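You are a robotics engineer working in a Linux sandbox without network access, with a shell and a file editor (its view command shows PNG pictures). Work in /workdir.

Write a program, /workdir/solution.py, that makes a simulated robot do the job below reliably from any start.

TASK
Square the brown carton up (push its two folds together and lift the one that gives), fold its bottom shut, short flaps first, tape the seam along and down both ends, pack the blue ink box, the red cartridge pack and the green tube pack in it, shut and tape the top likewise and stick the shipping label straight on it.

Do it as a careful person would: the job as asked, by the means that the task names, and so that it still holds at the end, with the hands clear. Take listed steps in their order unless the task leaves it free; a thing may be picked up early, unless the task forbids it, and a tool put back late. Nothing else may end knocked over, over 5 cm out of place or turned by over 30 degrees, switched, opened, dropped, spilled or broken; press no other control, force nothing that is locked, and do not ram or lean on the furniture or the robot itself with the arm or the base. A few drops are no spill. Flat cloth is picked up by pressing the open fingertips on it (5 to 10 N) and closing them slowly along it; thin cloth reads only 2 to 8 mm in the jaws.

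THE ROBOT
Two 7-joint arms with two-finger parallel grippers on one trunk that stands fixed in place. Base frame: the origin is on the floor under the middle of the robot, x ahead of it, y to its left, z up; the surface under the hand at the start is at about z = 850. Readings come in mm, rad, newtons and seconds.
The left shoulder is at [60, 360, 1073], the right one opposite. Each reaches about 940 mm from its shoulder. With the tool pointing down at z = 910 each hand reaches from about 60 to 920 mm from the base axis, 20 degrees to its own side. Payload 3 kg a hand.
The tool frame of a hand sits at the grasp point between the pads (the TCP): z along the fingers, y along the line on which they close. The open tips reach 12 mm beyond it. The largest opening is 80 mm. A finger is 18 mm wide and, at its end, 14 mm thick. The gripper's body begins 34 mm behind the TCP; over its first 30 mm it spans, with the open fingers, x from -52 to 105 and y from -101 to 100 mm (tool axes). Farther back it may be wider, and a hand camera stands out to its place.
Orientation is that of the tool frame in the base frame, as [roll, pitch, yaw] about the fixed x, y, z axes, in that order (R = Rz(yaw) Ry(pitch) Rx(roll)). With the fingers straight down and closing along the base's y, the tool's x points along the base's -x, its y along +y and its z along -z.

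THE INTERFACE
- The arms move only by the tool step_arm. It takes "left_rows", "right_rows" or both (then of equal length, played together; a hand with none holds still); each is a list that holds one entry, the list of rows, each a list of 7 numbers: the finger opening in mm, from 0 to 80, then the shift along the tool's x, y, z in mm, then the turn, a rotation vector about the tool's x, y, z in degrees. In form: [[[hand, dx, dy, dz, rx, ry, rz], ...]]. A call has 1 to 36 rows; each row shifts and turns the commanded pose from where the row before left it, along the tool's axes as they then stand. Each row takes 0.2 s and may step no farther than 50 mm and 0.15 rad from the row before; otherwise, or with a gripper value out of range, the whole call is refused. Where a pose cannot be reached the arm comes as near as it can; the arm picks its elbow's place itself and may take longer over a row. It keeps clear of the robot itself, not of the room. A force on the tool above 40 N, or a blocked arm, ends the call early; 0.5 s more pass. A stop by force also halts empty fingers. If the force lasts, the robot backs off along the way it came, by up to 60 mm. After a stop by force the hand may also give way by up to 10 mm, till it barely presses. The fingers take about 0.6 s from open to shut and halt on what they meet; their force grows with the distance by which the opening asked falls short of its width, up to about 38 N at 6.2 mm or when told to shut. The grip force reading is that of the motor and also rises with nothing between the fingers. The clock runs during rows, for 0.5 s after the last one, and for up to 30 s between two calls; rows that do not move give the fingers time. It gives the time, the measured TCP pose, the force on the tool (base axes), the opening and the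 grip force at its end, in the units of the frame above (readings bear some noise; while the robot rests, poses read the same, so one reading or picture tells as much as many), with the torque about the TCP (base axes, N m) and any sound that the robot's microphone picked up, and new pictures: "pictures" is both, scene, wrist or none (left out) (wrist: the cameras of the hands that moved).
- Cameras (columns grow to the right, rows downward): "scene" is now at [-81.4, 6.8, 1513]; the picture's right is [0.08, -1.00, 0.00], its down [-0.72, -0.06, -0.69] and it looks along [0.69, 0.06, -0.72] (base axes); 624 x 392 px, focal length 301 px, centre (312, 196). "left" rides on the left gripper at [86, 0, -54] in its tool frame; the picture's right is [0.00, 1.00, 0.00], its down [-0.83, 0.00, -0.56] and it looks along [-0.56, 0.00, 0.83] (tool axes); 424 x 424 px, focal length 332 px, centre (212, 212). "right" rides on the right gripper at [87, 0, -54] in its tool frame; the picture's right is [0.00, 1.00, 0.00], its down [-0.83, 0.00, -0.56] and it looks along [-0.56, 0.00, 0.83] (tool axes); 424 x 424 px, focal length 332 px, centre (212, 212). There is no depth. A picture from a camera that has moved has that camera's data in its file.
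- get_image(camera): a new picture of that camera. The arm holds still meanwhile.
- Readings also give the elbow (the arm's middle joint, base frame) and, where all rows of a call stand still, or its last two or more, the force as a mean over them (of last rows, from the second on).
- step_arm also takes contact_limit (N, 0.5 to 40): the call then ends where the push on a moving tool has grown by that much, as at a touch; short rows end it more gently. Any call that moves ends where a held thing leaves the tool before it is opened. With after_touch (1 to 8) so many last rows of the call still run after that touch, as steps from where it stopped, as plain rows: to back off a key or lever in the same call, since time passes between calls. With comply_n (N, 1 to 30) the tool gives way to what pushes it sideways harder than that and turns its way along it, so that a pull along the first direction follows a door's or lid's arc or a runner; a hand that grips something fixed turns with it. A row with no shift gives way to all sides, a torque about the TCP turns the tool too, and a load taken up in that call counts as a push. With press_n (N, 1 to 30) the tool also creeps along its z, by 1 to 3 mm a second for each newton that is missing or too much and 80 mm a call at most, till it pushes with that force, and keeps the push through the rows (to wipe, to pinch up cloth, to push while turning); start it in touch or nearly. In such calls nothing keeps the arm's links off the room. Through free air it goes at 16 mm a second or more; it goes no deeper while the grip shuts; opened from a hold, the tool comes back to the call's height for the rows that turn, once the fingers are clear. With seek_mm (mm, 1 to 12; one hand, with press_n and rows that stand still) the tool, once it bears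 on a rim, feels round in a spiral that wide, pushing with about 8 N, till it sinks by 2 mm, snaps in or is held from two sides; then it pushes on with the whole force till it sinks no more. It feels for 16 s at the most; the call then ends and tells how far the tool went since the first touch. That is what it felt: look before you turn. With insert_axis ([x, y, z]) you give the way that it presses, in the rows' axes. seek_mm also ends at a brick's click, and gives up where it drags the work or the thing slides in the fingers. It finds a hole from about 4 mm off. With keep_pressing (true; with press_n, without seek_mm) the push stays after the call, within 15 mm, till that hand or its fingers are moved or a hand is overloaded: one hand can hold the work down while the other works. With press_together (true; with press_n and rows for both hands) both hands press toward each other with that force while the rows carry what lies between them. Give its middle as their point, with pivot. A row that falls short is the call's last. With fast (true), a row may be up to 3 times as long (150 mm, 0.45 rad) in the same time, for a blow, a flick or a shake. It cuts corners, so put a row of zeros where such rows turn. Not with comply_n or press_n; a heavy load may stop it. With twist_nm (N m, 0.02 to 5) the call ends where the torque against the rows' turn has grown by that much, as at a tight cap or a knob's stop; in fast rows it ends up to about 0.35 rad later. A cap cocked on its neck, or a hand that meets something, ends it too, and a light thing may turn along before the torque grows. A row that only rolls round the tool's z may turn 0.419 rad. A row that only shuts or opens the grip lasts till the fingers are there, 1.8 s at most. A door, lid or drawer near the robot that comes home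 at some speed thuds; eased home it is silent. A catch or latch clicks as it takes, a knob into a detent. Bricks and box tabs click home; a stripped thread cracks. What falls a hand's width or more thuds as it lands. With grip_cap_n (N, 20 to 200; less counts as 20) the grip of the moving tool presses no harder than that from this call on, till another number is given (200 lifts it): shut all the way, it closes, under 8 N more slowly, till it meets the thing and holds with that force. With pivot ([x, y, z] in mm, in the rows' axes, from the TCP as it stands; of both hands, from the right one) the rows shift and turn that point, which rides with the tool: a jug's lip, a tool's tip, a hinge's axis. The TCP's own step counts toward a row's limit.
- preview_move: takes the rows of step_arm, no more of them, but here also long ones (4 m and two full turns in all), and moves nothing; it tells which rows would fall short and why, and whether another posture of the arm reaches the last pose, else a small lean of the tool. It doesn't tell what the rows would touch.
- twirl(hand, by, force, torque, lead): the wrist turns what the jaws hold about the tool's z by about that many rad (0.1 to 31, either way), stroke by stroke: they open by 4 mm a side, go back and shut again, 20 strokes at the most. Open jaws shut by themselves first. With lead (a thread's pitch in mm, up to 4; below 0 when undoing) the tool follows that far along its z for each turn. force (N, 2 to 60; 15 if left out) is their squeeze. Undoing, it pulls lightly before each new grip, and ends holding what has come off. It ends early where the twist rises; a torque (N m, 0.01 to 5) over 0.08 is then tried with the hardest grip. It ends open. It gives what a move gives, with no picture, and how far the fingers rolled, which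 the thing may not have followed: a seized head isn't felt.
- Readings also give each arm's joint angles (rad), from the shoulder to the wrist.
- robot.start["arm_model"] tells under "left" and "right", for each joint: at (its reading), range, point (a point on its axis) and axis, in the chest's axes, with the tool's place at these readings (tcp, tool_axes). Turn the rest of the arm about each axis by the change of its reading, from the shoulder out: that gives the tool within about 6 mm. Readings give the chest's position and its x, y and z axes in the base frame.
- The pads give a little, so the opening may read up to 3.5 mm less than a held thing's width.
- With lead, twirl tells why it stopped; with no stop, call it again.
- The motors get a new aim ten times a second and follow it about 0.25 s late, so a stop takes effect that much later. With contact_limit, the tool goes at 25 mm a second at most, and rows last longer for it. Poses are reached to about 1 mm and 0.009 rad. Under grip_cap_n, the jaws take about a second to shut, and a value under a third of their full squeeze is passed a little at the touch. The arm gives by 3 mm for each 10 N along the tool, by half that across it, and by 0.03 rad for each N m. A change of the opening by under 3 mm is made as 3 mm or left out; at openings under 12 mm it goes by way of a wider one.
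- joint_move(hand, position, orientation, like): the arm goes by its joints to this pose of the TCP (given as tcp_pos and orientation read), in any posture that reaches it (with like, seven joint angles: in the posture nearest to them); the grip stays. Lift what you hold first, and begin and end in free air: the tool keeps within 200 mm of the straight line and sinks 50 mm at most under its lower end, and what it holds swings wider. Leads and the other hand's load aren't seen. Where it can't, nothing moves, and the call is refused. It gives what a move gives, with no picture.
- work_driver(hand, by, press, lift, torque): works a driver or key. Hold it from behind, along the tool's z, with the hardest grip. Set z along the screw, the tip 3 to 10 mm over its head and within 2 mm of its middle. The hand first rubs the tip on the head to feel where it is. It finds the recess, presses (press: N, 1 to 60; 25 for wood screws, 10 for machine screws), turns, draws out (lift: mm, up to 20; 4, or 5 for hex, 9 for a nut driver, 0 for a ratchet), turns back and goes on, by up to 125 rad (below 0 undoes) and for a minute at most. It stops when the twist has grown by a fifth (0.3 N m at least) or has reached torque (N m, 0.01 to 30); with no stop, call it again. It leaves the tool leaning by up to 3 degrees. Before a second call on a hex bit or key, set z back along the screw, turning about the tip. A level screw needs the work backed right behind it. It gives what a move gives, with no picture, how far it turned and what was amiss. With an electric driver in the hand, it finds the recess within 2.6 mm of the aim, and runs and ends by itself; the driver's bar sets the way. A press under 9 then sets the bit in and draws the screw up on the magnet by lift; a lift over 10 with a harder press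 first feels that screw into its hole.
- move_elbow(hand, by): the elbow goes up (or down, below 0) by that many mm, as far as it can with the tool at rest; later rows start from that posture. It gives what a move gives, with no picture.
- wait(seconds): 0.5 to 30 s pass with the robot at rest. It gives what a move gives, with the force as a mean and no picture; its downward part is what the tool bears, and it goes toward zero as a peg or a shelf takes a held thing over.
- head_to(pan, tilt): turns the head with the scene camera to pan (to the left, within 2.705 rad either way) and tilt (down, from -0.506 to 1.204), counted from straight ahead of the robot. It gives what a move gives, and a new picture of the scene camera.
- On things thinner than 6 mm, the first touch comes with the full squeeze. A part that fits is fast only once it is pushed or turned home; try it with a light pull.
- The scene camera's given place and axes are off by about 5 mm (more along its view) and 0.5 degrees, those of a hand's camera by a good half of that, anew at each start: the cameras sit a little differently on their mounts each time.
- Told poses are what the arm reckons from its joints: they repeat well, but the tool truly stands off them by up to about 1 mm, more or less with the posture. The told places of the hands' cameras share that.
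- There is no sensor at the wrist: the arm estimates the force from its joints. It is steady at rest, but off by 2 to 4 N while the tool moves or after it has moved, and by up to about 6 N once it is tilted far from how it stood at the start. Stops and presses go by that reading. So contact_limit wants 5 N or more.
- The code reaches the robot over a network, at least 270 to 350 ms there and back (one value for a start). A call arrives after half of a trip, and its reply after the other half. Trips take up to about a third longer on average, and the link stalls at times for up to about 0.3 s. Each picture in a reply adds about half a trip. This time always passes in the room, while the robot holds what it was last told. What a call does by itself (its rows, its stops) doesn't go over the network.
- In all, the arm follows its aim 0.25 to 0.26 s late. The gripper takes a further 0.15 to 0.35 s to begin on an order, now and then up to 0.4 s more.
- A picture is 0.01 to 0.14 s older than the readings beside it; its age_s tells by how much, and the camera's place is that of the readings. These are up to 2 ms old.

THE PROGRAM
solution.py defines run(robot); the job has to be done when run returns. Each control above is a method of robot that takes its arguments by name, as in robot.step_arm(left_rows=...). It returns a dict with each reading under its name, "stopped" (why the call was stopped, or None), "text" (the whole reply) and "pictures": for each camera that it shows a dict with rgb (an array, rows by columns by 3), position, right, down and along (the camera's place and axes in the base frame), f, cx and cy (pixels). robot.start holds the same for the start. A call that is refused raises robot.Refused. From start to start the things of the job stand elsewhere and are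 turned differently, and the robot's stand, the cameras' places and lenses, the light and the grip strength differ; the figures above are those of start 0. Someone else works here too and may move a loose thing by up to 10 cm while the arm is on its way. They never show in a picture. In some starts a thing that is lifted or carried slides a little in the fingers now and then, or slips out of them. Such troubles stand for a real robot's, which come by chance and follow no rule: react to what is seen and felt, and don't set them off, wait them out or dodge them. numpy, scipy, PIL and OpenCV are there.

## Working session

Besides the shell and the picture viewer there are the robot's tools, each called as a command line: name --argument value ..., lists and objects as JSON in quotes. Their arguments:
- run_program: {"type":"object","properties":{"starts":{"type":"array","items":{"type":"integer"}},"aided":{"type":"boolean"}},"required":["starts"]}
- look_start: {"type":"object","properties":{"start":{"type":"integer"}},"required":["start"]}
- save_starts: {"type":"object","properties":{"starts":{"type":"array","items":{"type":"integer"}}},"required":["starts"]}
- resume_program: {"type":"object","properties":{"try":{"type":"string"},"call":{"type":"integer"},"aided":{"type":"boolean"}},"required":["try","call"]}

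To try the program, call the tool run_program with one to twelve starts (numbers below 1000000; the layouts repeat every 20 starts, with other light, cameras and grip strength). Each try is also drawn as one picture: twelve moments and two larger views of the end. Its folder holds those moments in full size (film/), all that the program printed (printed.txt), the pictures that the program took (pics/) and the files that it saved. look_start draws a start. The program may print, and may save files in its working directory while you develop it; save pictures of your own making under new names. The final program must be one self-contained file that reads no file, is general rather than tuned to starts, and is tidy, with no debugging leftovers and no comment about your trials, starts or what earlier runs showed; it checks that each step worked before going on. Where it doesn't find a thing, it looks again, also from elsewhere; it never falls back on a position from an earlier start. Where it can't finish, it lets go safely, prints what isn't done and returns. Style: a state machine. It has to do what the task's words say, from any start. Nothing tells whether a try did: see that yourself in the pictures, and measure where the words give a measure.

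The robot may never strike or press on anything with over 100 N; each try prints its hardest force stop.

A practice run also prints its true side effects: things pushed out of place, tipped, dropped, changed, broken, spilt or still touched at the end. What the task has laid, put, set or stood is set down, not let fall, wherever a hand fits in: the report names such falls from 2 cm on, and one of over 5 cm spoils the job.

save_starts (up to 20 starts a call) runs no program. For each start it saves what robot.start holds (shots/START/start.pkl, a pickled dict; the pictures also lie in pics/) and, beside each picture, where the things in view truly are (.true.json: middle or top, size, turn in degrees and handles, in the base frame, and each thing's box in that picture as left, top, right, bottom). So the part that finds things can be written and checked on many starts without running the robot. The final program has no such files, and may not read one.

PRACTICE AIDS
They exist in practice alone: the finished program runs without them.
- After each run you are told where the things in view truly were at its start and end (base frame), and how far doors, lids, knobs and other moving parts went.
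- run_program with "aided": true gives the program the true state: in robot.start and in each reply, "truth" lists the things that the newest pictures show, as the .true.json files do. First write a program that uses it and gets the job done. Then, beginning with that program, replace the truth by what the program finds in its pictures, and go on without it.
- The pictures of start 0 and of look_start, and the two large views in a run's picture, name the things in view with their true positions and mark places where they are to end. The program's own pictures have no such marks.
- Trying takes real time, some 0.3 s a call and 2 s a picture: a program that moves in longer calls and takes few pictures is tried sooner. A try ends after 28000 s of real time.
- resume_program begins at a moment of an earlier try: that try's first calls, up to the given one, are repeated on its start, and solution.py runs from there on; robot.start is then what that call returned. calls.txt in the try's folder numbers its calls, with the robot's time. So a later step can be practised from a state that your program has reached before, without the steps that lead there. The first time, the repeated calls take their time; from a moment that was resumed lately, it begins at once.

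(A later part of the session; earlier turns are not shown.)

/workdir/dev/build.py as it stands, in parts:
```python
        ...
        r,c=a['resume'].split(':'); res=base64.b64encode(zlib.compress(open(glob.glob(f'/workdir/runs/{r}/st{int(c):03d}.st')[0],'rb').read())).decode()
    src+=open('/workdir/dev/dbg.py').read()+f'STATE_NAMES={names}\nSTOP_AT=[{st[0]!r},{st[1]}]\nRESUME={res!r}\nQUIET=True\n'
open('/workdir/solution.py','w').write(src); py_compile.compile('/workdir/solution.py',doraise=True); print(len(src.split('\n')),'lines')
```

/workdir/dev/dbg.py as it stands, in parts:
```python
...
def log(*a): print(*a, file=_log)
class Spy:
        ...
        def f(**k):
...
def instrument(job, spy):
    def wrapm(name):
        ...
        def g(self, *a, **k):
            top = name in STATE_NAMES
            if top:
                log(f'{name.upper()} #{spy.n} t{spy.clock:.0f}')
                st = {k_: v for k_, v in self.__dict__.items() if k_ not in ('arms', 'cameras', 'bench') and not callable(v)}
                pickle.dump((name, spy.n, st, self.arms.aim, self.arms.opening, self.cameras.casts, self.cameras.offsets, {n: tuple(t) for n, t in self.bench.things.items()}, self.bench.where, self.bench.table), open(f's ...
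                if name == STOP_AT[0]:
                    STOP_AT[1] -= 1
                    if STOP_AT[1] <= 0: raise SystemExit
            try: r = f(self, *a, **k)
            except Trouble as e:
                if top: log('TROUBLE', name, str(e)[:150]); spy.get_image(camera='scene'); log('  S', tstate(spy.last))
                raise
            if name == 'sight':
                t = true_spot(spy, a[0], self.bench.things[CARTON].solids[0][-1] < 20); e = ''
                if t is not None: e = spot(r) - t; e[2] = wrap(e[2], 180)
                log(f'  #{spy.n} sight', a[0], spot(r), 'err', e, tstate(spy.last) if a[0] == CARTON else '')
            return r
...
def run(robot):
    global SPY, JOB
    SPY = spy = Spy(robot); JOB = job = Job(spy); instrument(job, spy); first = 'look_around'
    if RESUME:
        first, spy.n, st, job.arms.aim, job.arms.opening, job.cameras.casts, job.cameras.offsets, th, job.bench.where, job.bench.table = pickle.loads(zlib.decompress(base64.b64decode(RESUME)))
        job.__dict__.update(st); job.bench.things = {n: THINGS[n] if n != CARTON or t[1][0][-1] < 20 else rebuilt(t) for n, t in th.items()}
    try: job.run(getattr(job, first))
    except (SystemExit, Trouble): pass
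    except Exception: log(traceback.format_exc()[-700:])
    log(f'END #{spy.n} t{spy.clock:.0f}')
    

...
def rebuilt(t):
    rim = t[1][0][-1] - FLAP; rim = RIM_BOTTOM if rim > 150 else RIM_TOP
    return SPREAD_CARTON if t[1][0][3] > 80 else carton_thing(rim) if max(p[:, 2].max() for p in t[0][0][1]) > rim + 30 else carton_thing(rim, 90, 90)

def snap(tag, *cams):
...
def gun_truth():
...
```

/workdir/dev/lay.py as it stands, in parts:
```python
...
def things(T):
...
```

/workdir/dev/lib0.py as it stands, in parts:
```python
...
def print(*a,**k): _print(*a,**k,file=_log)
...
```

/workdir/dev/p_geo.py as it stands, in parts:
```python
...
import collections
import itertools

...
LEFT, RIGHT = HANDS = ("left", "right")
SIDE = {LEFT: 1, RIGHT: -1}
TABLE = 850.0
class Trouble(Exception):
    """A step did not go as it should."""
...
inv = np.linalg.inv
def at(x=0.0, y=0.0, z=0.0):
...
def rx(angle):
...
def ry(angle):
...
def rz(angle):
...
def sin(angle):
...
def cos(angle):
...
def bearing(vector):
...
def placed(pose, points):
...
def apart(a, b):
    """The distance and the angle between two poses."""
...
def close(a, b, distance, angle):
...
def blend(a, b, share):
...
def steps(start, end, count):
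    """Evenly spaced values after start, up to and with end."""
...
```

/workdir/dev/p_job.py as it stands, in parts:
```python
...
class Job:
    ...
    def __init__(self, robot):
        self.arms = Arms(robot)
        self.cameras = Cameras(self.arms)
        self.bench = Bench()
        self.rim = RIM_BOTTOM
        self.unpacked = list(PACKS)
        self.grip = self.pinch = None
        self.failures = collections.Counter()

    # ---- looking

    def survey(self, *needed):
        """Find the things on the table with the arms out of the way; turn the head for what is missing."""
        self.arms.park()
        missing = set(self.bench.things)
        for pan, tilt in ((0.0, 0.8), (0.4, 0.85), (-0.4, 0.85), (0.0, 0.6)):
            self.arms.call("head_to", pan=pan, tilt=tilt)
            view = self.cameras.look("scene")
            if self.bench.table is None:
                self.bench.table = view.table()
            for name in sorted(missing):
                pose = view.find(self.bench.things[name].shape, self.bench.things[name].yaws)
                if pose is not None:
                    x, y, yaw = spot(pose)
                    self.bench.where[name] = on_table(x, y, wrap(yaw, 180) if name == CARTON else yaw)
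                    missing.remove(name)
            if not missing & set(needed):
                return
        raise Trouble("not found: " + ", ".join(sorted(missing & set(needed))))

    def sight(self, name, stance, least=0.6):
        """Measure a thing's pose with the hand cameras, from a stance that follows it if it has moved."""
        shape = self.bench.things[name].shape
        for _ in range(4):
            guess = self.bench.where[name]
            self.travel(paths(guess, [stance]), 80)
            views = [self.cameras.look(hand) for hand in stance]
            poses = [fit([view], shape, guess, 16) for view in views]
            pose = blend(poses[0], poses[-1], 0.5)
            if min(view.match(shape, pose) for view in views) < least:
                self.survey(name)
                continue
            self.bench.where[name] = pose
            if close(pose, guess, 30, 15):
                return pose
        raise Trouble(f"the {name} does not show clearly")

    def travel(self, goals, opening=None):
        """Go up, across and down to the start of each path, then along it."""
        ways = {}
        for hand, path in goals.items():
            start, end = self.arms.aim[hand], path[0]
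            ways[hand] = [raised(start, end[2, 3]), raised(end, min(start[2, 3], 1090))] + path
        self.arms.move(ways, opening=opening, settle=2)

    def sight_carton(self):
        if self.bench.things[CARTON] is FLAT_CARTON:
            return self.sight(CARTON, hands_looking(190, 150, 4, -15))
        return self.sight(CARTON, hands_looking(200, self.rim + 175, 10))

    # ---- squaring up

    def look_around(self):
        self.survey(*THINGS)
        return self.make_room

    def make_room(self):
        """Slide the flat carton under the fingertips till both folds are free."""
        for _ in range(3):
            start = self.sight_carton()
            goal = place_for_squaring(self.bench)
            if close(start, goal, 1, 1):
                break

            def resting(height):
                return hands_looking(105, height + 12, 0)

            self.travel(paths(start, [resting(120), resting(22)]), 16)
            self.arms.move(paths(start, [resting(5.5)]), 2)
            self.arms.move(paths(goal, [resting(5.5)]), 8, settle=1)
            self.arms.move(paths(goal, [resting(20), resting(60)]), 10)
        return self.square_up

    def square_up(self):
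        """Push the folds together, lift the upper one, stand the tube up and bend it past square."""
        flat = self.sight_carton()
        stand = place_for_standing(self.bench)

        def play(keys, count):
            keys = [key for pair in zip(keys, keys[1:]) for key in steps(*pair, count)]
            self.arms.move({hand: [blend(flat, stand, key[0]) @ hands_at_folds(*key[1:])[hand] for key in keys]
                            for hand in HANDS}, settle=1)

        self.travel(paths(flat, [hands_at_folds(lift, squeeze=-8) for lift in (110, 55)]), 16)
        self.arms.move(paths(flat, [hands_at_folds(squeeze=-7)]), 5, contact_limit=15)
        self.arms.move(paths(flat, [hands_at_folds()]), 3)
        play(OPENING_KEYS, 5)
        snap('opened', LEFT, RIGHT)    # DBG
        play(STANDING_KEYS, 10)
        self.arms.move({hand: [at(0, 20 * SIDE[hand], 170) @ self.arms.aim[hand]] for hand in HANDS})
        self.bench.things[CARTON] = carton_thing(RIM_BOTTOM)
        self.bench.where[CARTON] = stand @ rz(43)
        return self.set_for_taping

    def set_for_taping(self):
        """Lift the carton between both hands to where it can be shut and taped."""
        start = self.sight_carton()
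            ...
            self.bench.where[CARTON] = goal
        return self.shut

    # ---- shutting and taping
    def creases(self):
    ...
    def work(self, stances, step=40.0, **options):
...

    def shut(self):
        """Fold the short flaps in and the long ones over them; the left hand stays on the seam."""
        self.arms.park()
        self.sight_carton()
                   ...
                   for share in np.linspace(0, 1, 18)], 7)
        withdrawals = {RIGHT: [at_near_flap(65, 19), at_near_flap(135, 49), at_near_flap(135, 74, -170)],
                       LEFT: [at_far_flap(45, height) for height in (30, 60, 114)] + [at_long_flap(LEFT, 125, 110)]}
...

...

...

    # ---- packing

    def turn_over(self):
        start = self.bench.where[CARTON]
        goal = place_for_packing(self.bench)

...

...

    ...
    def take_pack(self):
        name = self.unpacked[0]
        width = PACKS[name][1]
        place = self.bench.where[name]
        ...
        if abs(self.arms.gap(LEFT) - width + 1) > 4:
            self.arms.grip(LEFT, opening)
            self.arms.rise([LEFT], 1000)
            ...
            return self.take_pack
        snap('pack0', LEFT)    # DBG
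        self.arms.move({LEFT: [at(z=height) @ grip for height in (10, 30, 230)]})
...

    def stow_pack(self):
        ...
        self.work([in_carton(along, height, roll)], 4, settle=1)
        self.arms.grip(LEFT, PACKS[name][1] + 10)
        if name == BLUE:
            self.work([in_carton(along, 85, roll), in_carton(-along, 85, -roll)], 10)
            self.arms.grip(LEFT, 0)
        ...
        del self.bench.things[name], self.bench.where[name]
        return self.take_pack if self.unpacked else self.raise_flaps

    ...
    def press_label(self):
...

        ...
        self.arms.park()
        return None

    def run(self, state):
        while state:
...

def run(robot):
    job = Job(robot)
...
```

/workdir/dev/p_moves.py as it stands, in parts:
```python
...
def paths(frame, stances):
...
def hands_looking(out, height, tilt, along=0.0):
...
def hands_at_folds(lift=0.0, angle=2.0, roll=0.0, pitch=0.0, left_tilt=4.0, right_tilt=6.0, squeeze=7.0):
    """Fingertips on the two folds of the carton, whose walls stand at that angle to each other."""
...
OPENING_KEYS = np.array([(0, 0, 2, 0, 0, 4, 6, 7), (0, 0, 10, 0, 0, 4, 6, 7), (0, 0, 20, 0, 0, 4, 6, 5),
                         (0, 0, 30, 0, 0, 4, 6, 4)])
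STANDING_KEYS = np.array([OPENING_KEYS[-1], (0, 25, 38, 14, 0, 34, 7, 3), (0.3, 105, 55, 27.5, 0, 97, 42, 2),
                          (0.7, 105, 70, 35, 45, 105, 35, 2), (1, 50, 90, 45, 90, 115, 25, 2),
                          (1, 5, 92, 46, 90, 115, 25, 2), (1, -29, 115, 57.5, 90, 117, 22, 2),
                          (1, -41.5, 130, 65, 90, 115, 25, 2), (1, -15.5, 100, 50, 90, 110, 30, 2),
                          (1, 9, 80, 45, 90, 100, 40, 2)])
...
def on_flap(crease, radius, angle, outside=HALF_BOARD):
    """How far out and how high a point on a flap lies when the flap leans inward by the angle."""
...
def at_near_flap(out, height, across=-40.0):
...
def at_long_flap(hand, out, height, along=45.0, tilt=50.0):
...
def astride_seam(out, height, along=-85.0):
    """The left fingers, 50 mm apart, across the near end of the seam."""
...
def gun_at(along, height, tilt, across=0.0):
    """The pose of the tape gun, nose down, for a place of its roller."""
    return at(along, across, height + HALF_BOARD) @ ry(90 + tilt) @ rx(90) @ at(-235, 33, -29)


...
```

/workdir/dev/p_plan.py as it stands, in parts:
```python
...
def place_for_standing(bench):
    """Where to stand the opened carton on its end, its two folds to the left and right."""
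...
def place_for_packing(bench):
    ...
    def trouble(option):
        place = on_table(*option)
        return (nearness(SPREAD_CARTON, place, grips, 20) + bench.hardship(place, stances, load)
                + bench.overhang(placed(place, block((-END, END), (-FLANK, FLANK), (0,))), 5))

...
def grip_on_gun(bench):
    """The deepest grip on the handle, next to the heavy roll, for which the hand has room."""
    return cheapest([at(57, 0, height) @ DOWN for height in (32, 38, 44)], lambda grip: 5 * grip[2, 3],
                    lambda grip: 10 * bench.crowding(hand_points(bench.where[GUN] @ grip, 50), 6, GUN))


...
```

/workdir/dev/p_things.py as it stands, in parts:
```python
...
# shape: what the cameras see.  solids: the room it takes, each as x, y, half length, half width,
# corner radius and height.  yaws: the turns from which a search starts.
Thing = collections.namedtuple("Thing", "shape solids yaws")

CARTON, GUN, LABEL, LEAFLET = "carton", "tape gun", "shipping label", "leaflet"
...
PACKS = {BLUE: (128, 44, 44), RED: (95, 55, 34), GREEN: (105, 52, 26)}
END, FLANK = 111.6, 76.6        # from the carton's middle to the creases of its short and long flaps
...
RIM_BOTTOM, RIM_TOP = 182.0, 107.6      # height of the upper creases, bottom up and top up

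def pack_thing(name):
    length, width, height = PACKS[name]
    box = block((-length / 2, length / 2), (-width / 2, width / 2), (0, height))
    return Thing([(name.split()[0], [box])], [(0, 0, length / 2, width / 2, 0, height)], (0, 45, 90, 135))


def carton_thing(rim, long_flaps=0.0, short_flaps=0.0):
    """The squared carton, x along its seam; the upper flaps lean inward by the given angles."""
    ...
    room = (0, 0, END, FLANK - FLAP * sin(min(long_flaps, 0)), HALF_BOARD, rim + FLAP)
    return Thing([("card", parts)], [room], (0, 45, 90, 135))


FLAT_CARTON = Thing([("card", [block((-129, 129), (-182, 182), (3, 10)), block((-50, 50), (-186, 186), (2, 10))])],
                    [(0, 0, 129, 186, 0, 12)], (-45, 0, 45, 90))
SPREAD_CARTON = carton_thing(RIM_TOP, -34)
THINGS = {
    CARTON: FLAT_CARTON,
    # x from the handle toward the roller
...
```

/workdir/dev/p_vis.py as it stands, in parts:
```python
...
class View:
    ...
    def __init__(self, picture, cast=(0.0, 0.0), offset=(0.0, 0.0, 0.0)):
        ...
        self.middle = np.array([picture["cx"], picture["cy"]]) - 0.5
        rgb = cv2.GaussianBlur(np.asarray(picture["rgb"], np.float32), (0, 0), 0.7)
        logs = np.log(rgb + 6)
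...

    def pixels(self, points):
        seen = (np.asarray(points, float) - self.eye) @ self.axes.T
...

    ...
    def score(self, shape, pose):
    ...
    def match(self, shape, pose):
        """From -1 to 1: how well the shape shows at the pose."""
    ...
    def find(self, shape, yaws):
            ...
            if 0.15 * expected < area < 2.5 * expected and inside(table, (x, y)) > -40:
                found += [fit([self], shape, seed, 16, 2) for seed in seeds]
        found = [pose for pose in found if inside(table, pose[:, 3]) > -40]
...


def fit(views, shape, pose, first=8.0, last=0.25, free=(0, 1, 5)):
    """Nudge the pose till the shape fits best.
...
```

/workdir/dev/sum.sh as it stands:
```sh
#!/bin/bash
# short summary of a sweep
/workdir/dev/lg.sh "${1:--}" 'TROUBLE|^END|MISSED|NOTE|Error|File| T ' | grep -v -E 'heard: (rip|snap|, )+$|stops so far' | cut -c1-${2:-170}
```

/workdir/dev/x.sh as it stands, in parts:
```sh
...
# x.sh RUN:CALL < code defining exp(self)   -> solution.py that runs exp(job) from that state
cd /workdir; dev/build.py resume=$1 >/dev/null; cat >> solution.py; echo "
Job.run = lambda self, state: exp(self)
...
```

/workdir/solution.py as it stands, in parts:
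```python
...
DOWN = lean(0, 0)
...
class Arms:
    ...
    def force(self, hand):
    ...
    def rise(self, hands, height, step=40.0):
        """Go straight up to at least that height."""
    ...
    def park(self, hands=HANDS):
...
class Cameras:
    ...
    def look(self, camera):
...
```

```bash
cd /workdir && python3 - <<'E'
import re
def edit(p,*pairs):
    s=open(p).read()
    for a,b in pairs:
        if isinstance(a,tuple): i=s.index(a[0]); j=s.index(a[1],i); s=s[:i]+b+s[j:]
        else:
            assert a in s,(p,a); s=s.replace(a,b)
    open(p,'w').write(s)
open('dev/ed.py','w').write('''def edit(p,*pairs):
    """(old,new) or ((from,upto),new)"""
    p='/workdir/dev/'+p; s=open(p).read()
    for a,b in pairs:
        if isinstance(a,tuple): i=s.index(a[0]); j=s.index(a[1],i); s=s[:i]+b+s[j:]
        else:
            assert a in s,(p,a); s=s.replace(a,b)
    open(p,'w').write(s)
''')
edit('dev/p_geo.py',('import itertools','import functools\nimport itertools'))
edit('dev/p_vis.py',('        rgb = cv2.GaussianBlur(np.asarray(picture','        self.rgb = rgb = cv2.GaussianBlur(np.asarray(picture'),
('    def pixels(self, points):','''    def bar(self, width):
        """Two points along a red bar of that width which the camera's own hand holds."""
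        rows = np.arange(0, 261, 4)
        reddening = np.gradient(cv2.GaussianBlur(self.hue[..., 0].clip(-0.1, 0.35), (0, 0), 4), axis=1)
        sharpness = np.linalg.norm(np.gradient(cv2.GaussianBlur(np.sqrt(self.rgb), (0, 0), 0.7), axis=1), axis=2)
        edges, spans = reddening * np.sqrt(sharpness), 0
        halves = np.array(list(itertools.product(range(40, 210), range(15, 110))))
        for side in (-1, 1):
            columns = np.round(self.middle[0] + side * np.linspace(*halves.T, len(rows))).astype(int)
            spans = spans + halves[np.argmin(side * edges[rows[:, None], columns].sum(axis=0))]
        return [self.eye + (0, row - self.middle[1], self.focal) @ self.axes * width / span
                for row, span in zip(rows[[0, -1]], spans)]

    def pixels(self, points):'''))
edit('dev/p_things.py',('yaws: the turns from which a search starts.','yaws: the turns from which a search starts.  angle: how far it is folded.'),
('"shape solids yaws")','"shape solids yaws angle", defaults=[0.0])'),
('def carton_thing','@functools.cache\ndef carton_thing'),('[room], (0, 45, 90, 135))','[room], (0, 45, 90, 135), long_flaps)'),
(('FLAT_CARTON =','SPREAD_CARTON'),'''def lying_carton(angle):
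    """The carton on its side with its walls at that angle to each other, the lower fold to the left."""
    skew, top = 75 * cos(angle), 4.5 + 150 * sin(angle)
    corners = (skew + 110, 3), (skew + 110, 8), (110 - skew, top), (-110 - skew, top), (skew - 110, 3)
    parts = [np.array([(x, y * size, z) for x in (-half, half) for y, z in corners]) for half, size in ((129, 0.984), (50, 1.005))]
    return Thing([("card", parts)], [(0, 0, 129, 111 + skew, 0, top + 2)], (-45, 0, 45, 90), angle)


LYING_CARTONS = [lying_carton(angle) for angle in (2, 9, 16, 23, 30, 37)]
'''),('CARTON: FLAT_CARTON','CARTON: LYING_CARTONS[0]'))
edit('dev/p_moves.py',('@ at(-235, 33, -29)','@ at(*-ROLLER)'))
edit('dev/p_things.py',('\n\ndef pack_thing','ROLLER, GUN_GRIP = np.array([235.0, -33.0, 29.0]), np.array([57.0, 0.0, 29.0])    # in the gun\'s frame\n\n\ndef pack_thing'))
edit('dev/p_plan.py',('at(57, 0, height) @ DOWN for height in (32, 38, 44)','at(*GUN_GRIP) @ at(z=up) @ DOWN for up in (3, 9, 15)'))
edit('dev/p_job.py',
(('        self.grip = self.pinch = None','    # ---- looking'),'''        self.grip = self.gun_rest = self.pack_rest = self.pinch = None
        self.retry = self.look_around
        self.undone = ["square the carton up", "shut and tape its bottom", *(f"pack the {name}" for name in PACKS),
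                       "shut and tape its top", "stick the label on"]

'''),
(('    def sight(self','    def travel'),'''    def sight(self, name, stance, least=0.6, forms=()):
        """Measure a thing's pose with the hand cameras, from a stance that follows it if it has moved.

        Of several forms that it may have, the one that fits best is kept.
        """
        forms = forms or [self.bench.things[name]]
        for _ in range(4):
            guess = self.bench.where[name]
            self.travel(paths(guess, [stance]), 80)
            views = [self.cameras.look(hand) for hand in stance]
            fits = [(form, [(view, view.fit(form.shape, guess, 16)) for view in views]) for form in forms]
            form, seen = max(fits, key=lambda f: sum(view.score(f[0].shape, pose) for view, pose in f[1]))
            self.matches = [view.match(form.shape, pose) for view, pose in seen]    # DBG
            if min(view.match(form.shape, pose) for view, pose in seen) < least:
                self.survey(name)
                continue
            pose = blend(seen[0][1], seen[-1][1], 0.5)
            self.bench.things[name], self.bench.where[name] = form, pose
            if close(pose, guess, 30, 15):
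                return pose
        raise Trouble(f"the {name} does not show clearly")

'''),
(('    def sight_carton','    # ---- squaring'),'''    def sight_lying_carton(self):
        return self.sight(CARTON, hands_looking(190, 150, 4, -15), forms=LYING_CARTONS)

    def sight_carton(self, *forms):
        return self.sight(CARTON, hands_looking(200, self.rim + 175, 10), forms=forms)

'''),
('            start = self.sight_carton()\n            goal = place_for_squaring','            start = self.sight_lying_carton()\n            goal = place_for_squaring'),
('''            if close(start, goal, 1, 1):
                break''','''            if close(start, goal, 1, 1) or self.bench.things[CARTON] is not LYING_CARTONS[0]:
                break'''),
(('        flat = self.sight_carton()','    def set_for_taping'),'''        flat = self.sight_lying_carton()
        ajar = self.bench.things[CARTON].angle
        stand = place_for_standing(self.bench)

        def play(keys, count):
            keys = [key for pair in zip(keys, keys[1:]) for key in steps(*pair, count)]
            self.arms.move({hand: [blend(flat, stand, share) @ hands_at_folds(lift, max(angle, ajar), *rest)[hand]
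                                   for share, lift, angle, *rest in keys] for hand in HANDS}, settle=1)

        self.travel(paths(flat, [hands_at_folds(lift, ajar, squeeze=-8) for lift in (110, 55)]), 16)
        self.arms.move(paths(flat, [hands_at_folds(0, ajar, squeeze=-7)]), 5, contact_limit=15)
        self.arms.move(paths(flat, [hands_at_folds(0, ajar)]), 3)
        play(OPENING_KEYS, 5)
        view = self.cameras.look(RIGHT)
        log('   NOTE opened', [int(view.score(form.shape, flat) / 1000) for form in LYING_CARTONS])    # DBG
        if max(LYING_CARTONS, key=lambda form: view.score(form.shape, flat)).angle < 20:
            raise Trouble("the fold has not come up")
        play(STANDING_KEYS, 10)
        self.arms.move({hand: [at(0, 20 * SIDE[hand], 170) @ self.arms.aim[hand]] for hand in HANDS})
        self.bench.things[CARTON] = carton_thing(RIM_BOTTOM)
        self.bench.where[CARTON] = stand @ rz(43)
        return self.done(self.set_for_taping)

'''),
('        return self.shut\n','        return self.fold_short_flaps\n'),
('''    def shut(self):
        """Fold the short flaps in and the long ones over them; the left hand stays on the seam."""
''','''    def fold_short_flaps(self):
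        """Fold both short flaps in; the left hand stays on them.

        The fingers stroke down each flap as it folds, which keeps the light carton from sliding away.
        """
'''),
(('        withdrawals = {','    # ---- packing'),'''        self.work([at_near_flap(65, 19), at_near_flap(135, 49), at_near_flap(135, 74, -170)])
        return self.fold_long_flaps

    def fold_long_flaps(self):
        """Fold the right long flap and then the left one; the left hand stays on the seam."""
        for hand in (RIGHT, LEFT):
            self.arms.rise([hand], TABLE + self.rim + 120, 25)
            self.work([at_long_flap(hand, 130, 110), at_long_flap(hand, 125, 75)], opening=80)
            self.work([at_long_flap(hand, *on_flap(FLANK, np.interp(angle, (-12, 57), (72, 50)), angle))
                       for angle in range(-18, 91, 6)] + [at_long_flap(hand, 26.6, -1)], 7)
            self.retry = self.inspect_seam
        self.work([at_long_flap(LEFT, 28, 15), at_long_flap(LEFT, 60, 70), astride_seam(45, 85)], 25, opening=50)
        self.work([astride_seam(42, 50)] + [astride_seam(*on_flap(FLANK, 52, angle)) for angle in steps(42, 90, 8)]
                  + [astride_seam(25, -1), astride_seam(25, -3.5)], 7)
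        self.work([at_long_flap(RIGHT, 26.6, 15), at_long_flap(RIGHT, 70, 50)], 20)
        self.sight(CARTON, {RIGHT: hands_looking(220, self.rim + 110, 15, 20)[RIGHT]}, 0.5, self.shut_or_ajar())
        if self.bench.things[CARTON].angle < 90:
            raise Trouble("the long flaps are not down")
        return self.take_gun

    def shut_or_ajar(self):
        return carton_thing(self.rim, 90, 90), carton_thing(self.rim, 50, 90)

    def pick_gun(self):
        self.arms.park([RIGHT])
        gun = self.sight(GUN, {RIGHT: at(30, 0, 140) @ DOWN})
        self.grip = grip_on_gun(self.bench)
        self.arms.move({RIGHT: [at(z=32) @ gun @ self.grip]}, opening=50)
        self.arms.move({RIGHT: [gun @ self.grip]}, 5, settle=1, contact_limit=15)
        self.arms.grip(RIGHT, 0)
        if not self.holds_gun():
            raise Trouble("the tape gun's handle is not in the fingers")
        if self.gun_rest is None:
            self.gun_rest = gun
        self.arms.move({RIGHT: [at(z=height) @ gun @ self.grip for height in (4, 12, 26, 45, 120)]}, 25)

    def holds_gun(self):
        return 17 < self.arms.gap(RIGHT) < 36

    def gauge_gun(self):
        """See whether the handle has slid in the fingers, and allow for that."""
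        rear, front = placed(inv(self.arms.pose(RIGHT)), self.cameras.look(RIGHT).bar(22))
        slope = (front[2] - rear[2]) / (rear[0] - front[0])
        grip = at(*GUN_GRIP) @ DOWN @ ry(-0.4 - bearing((1, slope))) @ at(z=-11.8 - rear[2] - slope * rear[0])
        log('   NOTE gun', self.arms.reading['right_gripper_force'], gun_truth(), placed(inv(grip), ROLLER) - placed(inv(self.grip), ROLLER))    # DBG
        if np.linalg.norm(placed(inv(grip), ROLLER) - placed(inv(self.grip), ROLLER)) > 7:
            self.grip = grip

    def take_gun(self):
        self.pick_gun()
        self.work([{RIGHT: gun_at(100, 45, 0, -170) @ self.grip}], 30, settle=2)
        self.gauge_gun()
        if apart(self.grip, DOWN)[1] > 9:
            raise Trouble("the tape gun has turned in the fingers")
        if self.arms.aim[LEFT][2, 3] > TABLE + self.rim + 30:
            raise Trouble("the seam is no longer held")
        return self.tape

    def roll(self, keys, step=5.0):
        """Take the roller through places, each given as along, height and tilt."""
        way = [key for a, b in zip(keys, keys[1:]) for key in steps(a, b, 1 + int(abs(a[2] - b[2]) // 4))]
        self.work([{RIGHT: gun_at(*key) @ self.grip} for key in [keys[0]] + way], step, settle=1)
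        if self.arms.gap(RIGHT) > 25:
            raise Trouble("the tape gun has caught on something")

    def bear(self, key, nudge, newtons):
        """Nudge the roller on till it bears on the carton with that force, or as hard as the grip allows."""
        way = self.creases()[:3, [0, 2]] @ np.sign(nudge)
        self.roll([key])
        free, gap = self.arms.force(RIGHT), self.arms.gap(RIGHT)
        for _ in range(15):
            key = np.add(key, (*nudge, 0))
            self.roll([key])
            if (free - self.arms.force(RIGHT)) @ way > newtons or self.arms.gap(RIGHT) > gap + 0.8:
                log('   NOTE bear', key, free - self.arms.force(RIGHT), self.arms.gap(RIGHT), self.arms.heard.count('rip'))    # DBG
                return key
        raise Trouble("the roller does not meet the carton")

    def tape(self):
        """Run the gun up the far end, along the seam and down the near end, and cut the tape off there."""
        self.roll([(142, 35, 12), (140, -50, 20)], 25)
        self.arms.heard = ""
        far, _, _ = self.bear((133, -50, 20), (-2, 0), 5.5)
        self.roll([(far, -50, 20), (far, -6, 18), (far + 3, 16, 14), (112, 26, 10)])
        if "rip" not in self.arms.heard:
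            raise Trouble("the tape has not taken hold")
        _, top, _ = self.bear((100, 26, 8), (0, -2), 6)
        self.roll([(100, top, 8), (10, top, 5)])
        self.arms.rise([LEFT], TABLE + self.rim + 40, 10)
        self.work([astride_seam(40, 50, -100), astride_seam(150, 60, -100), at_long_flap(LEFT, 100, 50, -10, 55),
                   at_long_flap(LEFT, 58, 15, -10, 55)], 25)
        self.work([at_long_flap(LEFT, 58, -2, -10, 55)], 3, opening=80)
        self.roll([(10, top, 5), (-40, top, -20), (-103, top - 2, -46), (-120, top + 2, -50), (-134, 4, -52)])
        near, _, _ = self.bear((-134, -12, -52), (2, 0), 5)
        self.roll([(near, -12, -52), (near, -50, -52)])
        log('   NOTE heard', self.arms.heard.replace('heard: ', ' '))    # DBG
        self.arms.heard = ""
        for tilt in range(-46, -33, 2):
            self.roll([(near, -50, tilt)] * 2)
            if "snap" in self.arms.heard:
                break
        log('   NOTE cut', tilt, self.arms.heard, gun_truth())    # DBG
        self.roll([(-145, -50, tilt)])
        self.roll([(-145, -50, tilt), (-150, 60, -15)], 25)
        return self.return_gun

    def lay_gun_down(self):
        self.gauge_gun()
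        rest = self.gun_rest @ self.grip
        self.arms.move({RIGHT: [at(z=130) @ rest, at(z=25) @ rest]}, 30)
        self.arms.move({RIGHT: [rest]}, 4, settle=1)
        self.arms.grip(RIGHT, 50)
        self.bench.where[GUN], self.gun_rest = self.gun_rest, None

    def return_gun(self):
        self.work([{RIGHT: gun_at(0, 60, 0, -190) @ self.grip}])
        self.lay_gun_down()
        self.arms.park()
        return self.inspect_seam

    def inspect_seam(self):
        """The flaps must stay down by themselves, with tape all along the seam."""
        self.sight_carton(*self.shut_or_ajar())
        snap('seam', LEFT, RIGHT)    # DBG
        self.travel(paths(self.bench.where[CARTON] @ rz(-50), [hands_looking(200, self.rim + 90, -5)]))    # DBG
        snap('ends', LEFT, RIGHT, 'scene')    # DBG
        self.travel(paths(self.bench.where[CARTON], [hands_looking(200, self.rim + 175, 10)]))    # DBG
        if self.bench.things[CARTON].angle < 90:
            return self.again(self.fold_long_flaps, "the seam is not taped")
        return self.done(self.turn_over if self.rim == RIM_BOTTOM else self.peel_label)

'''),
('        start = self.bench.where[CARTON]\n        goal = place_for_packing','        start = self.sight_carton()\n        goal = place_for_packing'),
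('''        self.arms.park()
        return self.spread_flaps''','''        self.retry = self.spread_flaps
        self.arms.park()
        return self.spread_flaps'''),
('''        name = self.unpacked[0]
        width =''','''        self.retry = self.take_pack
        name = self.unpacked[0]
        width ='''),
(('            self.arms.grip(LEFT, opening)',"        snap('pack0'"),'''            raise Trouble(f"the {name} is not in the fingers")
        self.pack_rest = grip
'''),
('        self.arms.grip(LEFT, PACKS[name][1] + 10)\n','        self.arms.grip(LEFT, PACKS[name][1] + 10)\n        self.pack_rest = None\n'),
('return self.take_pack if self.unpacked else self.raise_flaps','return self.done(self.take_pack if self.unpacked else self.raise_flaps)'),
(('        return None\n\n    def run','def run(robot)'),'''        return self.done(None)

    # ---- going on, trying again and giving up

    def done(self, state):
        """One part of the job is done; the next begins with that state."""
        self.undone.pop(0)
        self.retry, self.setbacks = state, 0
        return state

    def again(self, state, why):
        print(f"Could not yet {self.undone[0]}: {why}.")
        log('AGAIN', why)    # DBG
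        self.setbacks += 1
        return state if self.setbacks <= 4 else self.give_up

    def let_go(self):
        """Put back what is in the fingers, and take both hands clear."""
        if self.gun_rest is not None and self.holds_gun():
            along = placed(inv(self.creases()) @ self.arms.aim[RIGHT] @ inv(self.grip), ROLLER)[0]
            clear = at(np.sign(along) * 20, 0, 90) @ self.arms.aim[RIGHT]
            self.arms.move({RIGHT: [clear, at(y=min(0, -230 - clear[1, 3])) @ clear]}, 15)
            self.lay_gun_down()
        if self.pack_rest is not None and self.arms.gap(LEFT) > 20:
            self.arms.rise([LEFT], 1110, 15)
            self.travel({LEFT: [at(z=25) @ self.pack_rest]})
            self.arms.move({LEFT: [at(z=3) @ self.pack_rest]}, 4, settle=1)
            self.arms.grip(LEFT, self.arms.gap(LEFT) + 10)
        self.pack_rest = None
        self.arms.park()

    def recover(self):
        self.let_go()
        self.survey()
        if self.gun_rest is not None:
            self.pick_gun()
            self.lay_gun_down()
            self.arms.park()
        return self.retry

    def give_up(self):
        try:
            self.let_go()
        except Trouble as trouble:
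            print(f"Could not take the hands clear: {trouble}.")

    def run(self, state):
        while state:
            try:
                state = state()
            except Trouble as trouble:
                state = self.again(self.recover, trouble)
        print("Not done: " + ", ".join(self.undone) + "." if self.undone else "The job is done.")


'''),
('        self.retry = self.look_around\n','        self.retry, self.setbacks = self.look_around, 0\n'))
s=open('dev/p_vis.py').read()
i=s.index('def fit(views')
s=s[:i].rstrip()+'''

    def fit(self, shape, pose, first=8.0, last=0.25, free=(0, 1, 5)):
        """Nudge the pose till the shape fits best.

        free names the ways it may go: 0 to 2 shift it along its own axes, 3 to 5 turn it about them.
        """
        size = max(np.linalg.norm(part, axis=1).max() for _, parts in shape for part in parts)
        moves = sorted((m for m in itertools.product((-1, 0, 1), repeat=len(free)) if any(m)), key=np.count_nonzero)
        best, step = self.score(shape, pose), first
        while step >= last:
            for move in moves:
                nudge = np.zeros(6)
                nudge[list(free)] = step * np.array(move)
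                a, b, c = nudge[3:] * 75 / size
                trial = pose @ at(*nudge[:3]) @ rx(a) @ ry(b) @ rz(c)
                worth = self.score(shape, trial)
                if worth > best:
                    best, pose = worth, trial
                    moves.insert(0, moves.pop(moves.index(move)))
                    break
            else:
                step /= 2
        return pose


'''
s=s.replace('fit([self], ','self.fit(')
open('dev/p_vis.py','w').write(s)
edit('dev/dbg.py',("self.bench.things[CARTON].solids[0][-1] < 20","self.bench.things[CARTON].solids[0][2] > 120"),
("t[1][0][-1] < 20 else","t[1][0][2] > 120 else"),("'err', e, tstate","'err', e, 'fit', np.round(np.multiply(self.matches, 100)).astype(int), self.bench.things[a[0]].angle, tstate"),
("and not callable(v)}","and not callable(v)}; st['_retry'] = getattr(self.retry, '__name__', 'look_around')"),
("job.__dict__.update(st);","job.__dict__.update(st); job.retry = getattr(job, st.get('_retry', first));"),
("return SPREAD_CARTON if t[1][0][3] > 80 else","return SPREAD_CARTON if t[1][0][3] > 100 else"))
edit('dev/build.py',("""re.search(r'(self|job)\\.'+n+r'\\b(?!\\()',job))""","""re.search(r'(self|job)\\.'+n+r'\\b(?!\\()',job))"""))
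edit('dev/sum.sh',('TROUBLE|','TROUBLE|AGAIN the seam|'))
E
dev/build.py; sed -i 's/self.setbacks <= 4/self.setbacks <= 1/' solution.py; python3 -c "
import importlib.util as u; s=u.spec_from_file_location('s','/workdir/solution.py'); m=u.module_from_spec(s); s.loader.exec_module(m); print(m.STATE_NAMES)"; rm -f log.txt
```

```text
1352 lines
['fold_long_flaps', 'fold_short_flaps', 'give_up', 'inspect_seam', 'look_around', 'make_room', 'peel_label', 'press_label', 'raise_flaps', 'recover', 'return_gun', 'set_for_taping', 'spread_flaps', 'square_up', 'stick_label', 'stow_pack', 'take_gun', 'take_pack', 'tape', 'turn_over']
```

```bash
cd /workdir && wc -l dev/p_*.py
```

```text
  149 dev/p_arm.py
  134 dev/p_geo.py
  484 dev/p_job.py
  100 dev/p_moves.py
  138 dev/p_plan.py
   62 dev/p_things.py
  172 dev/p_vis.py
 1239 total
```

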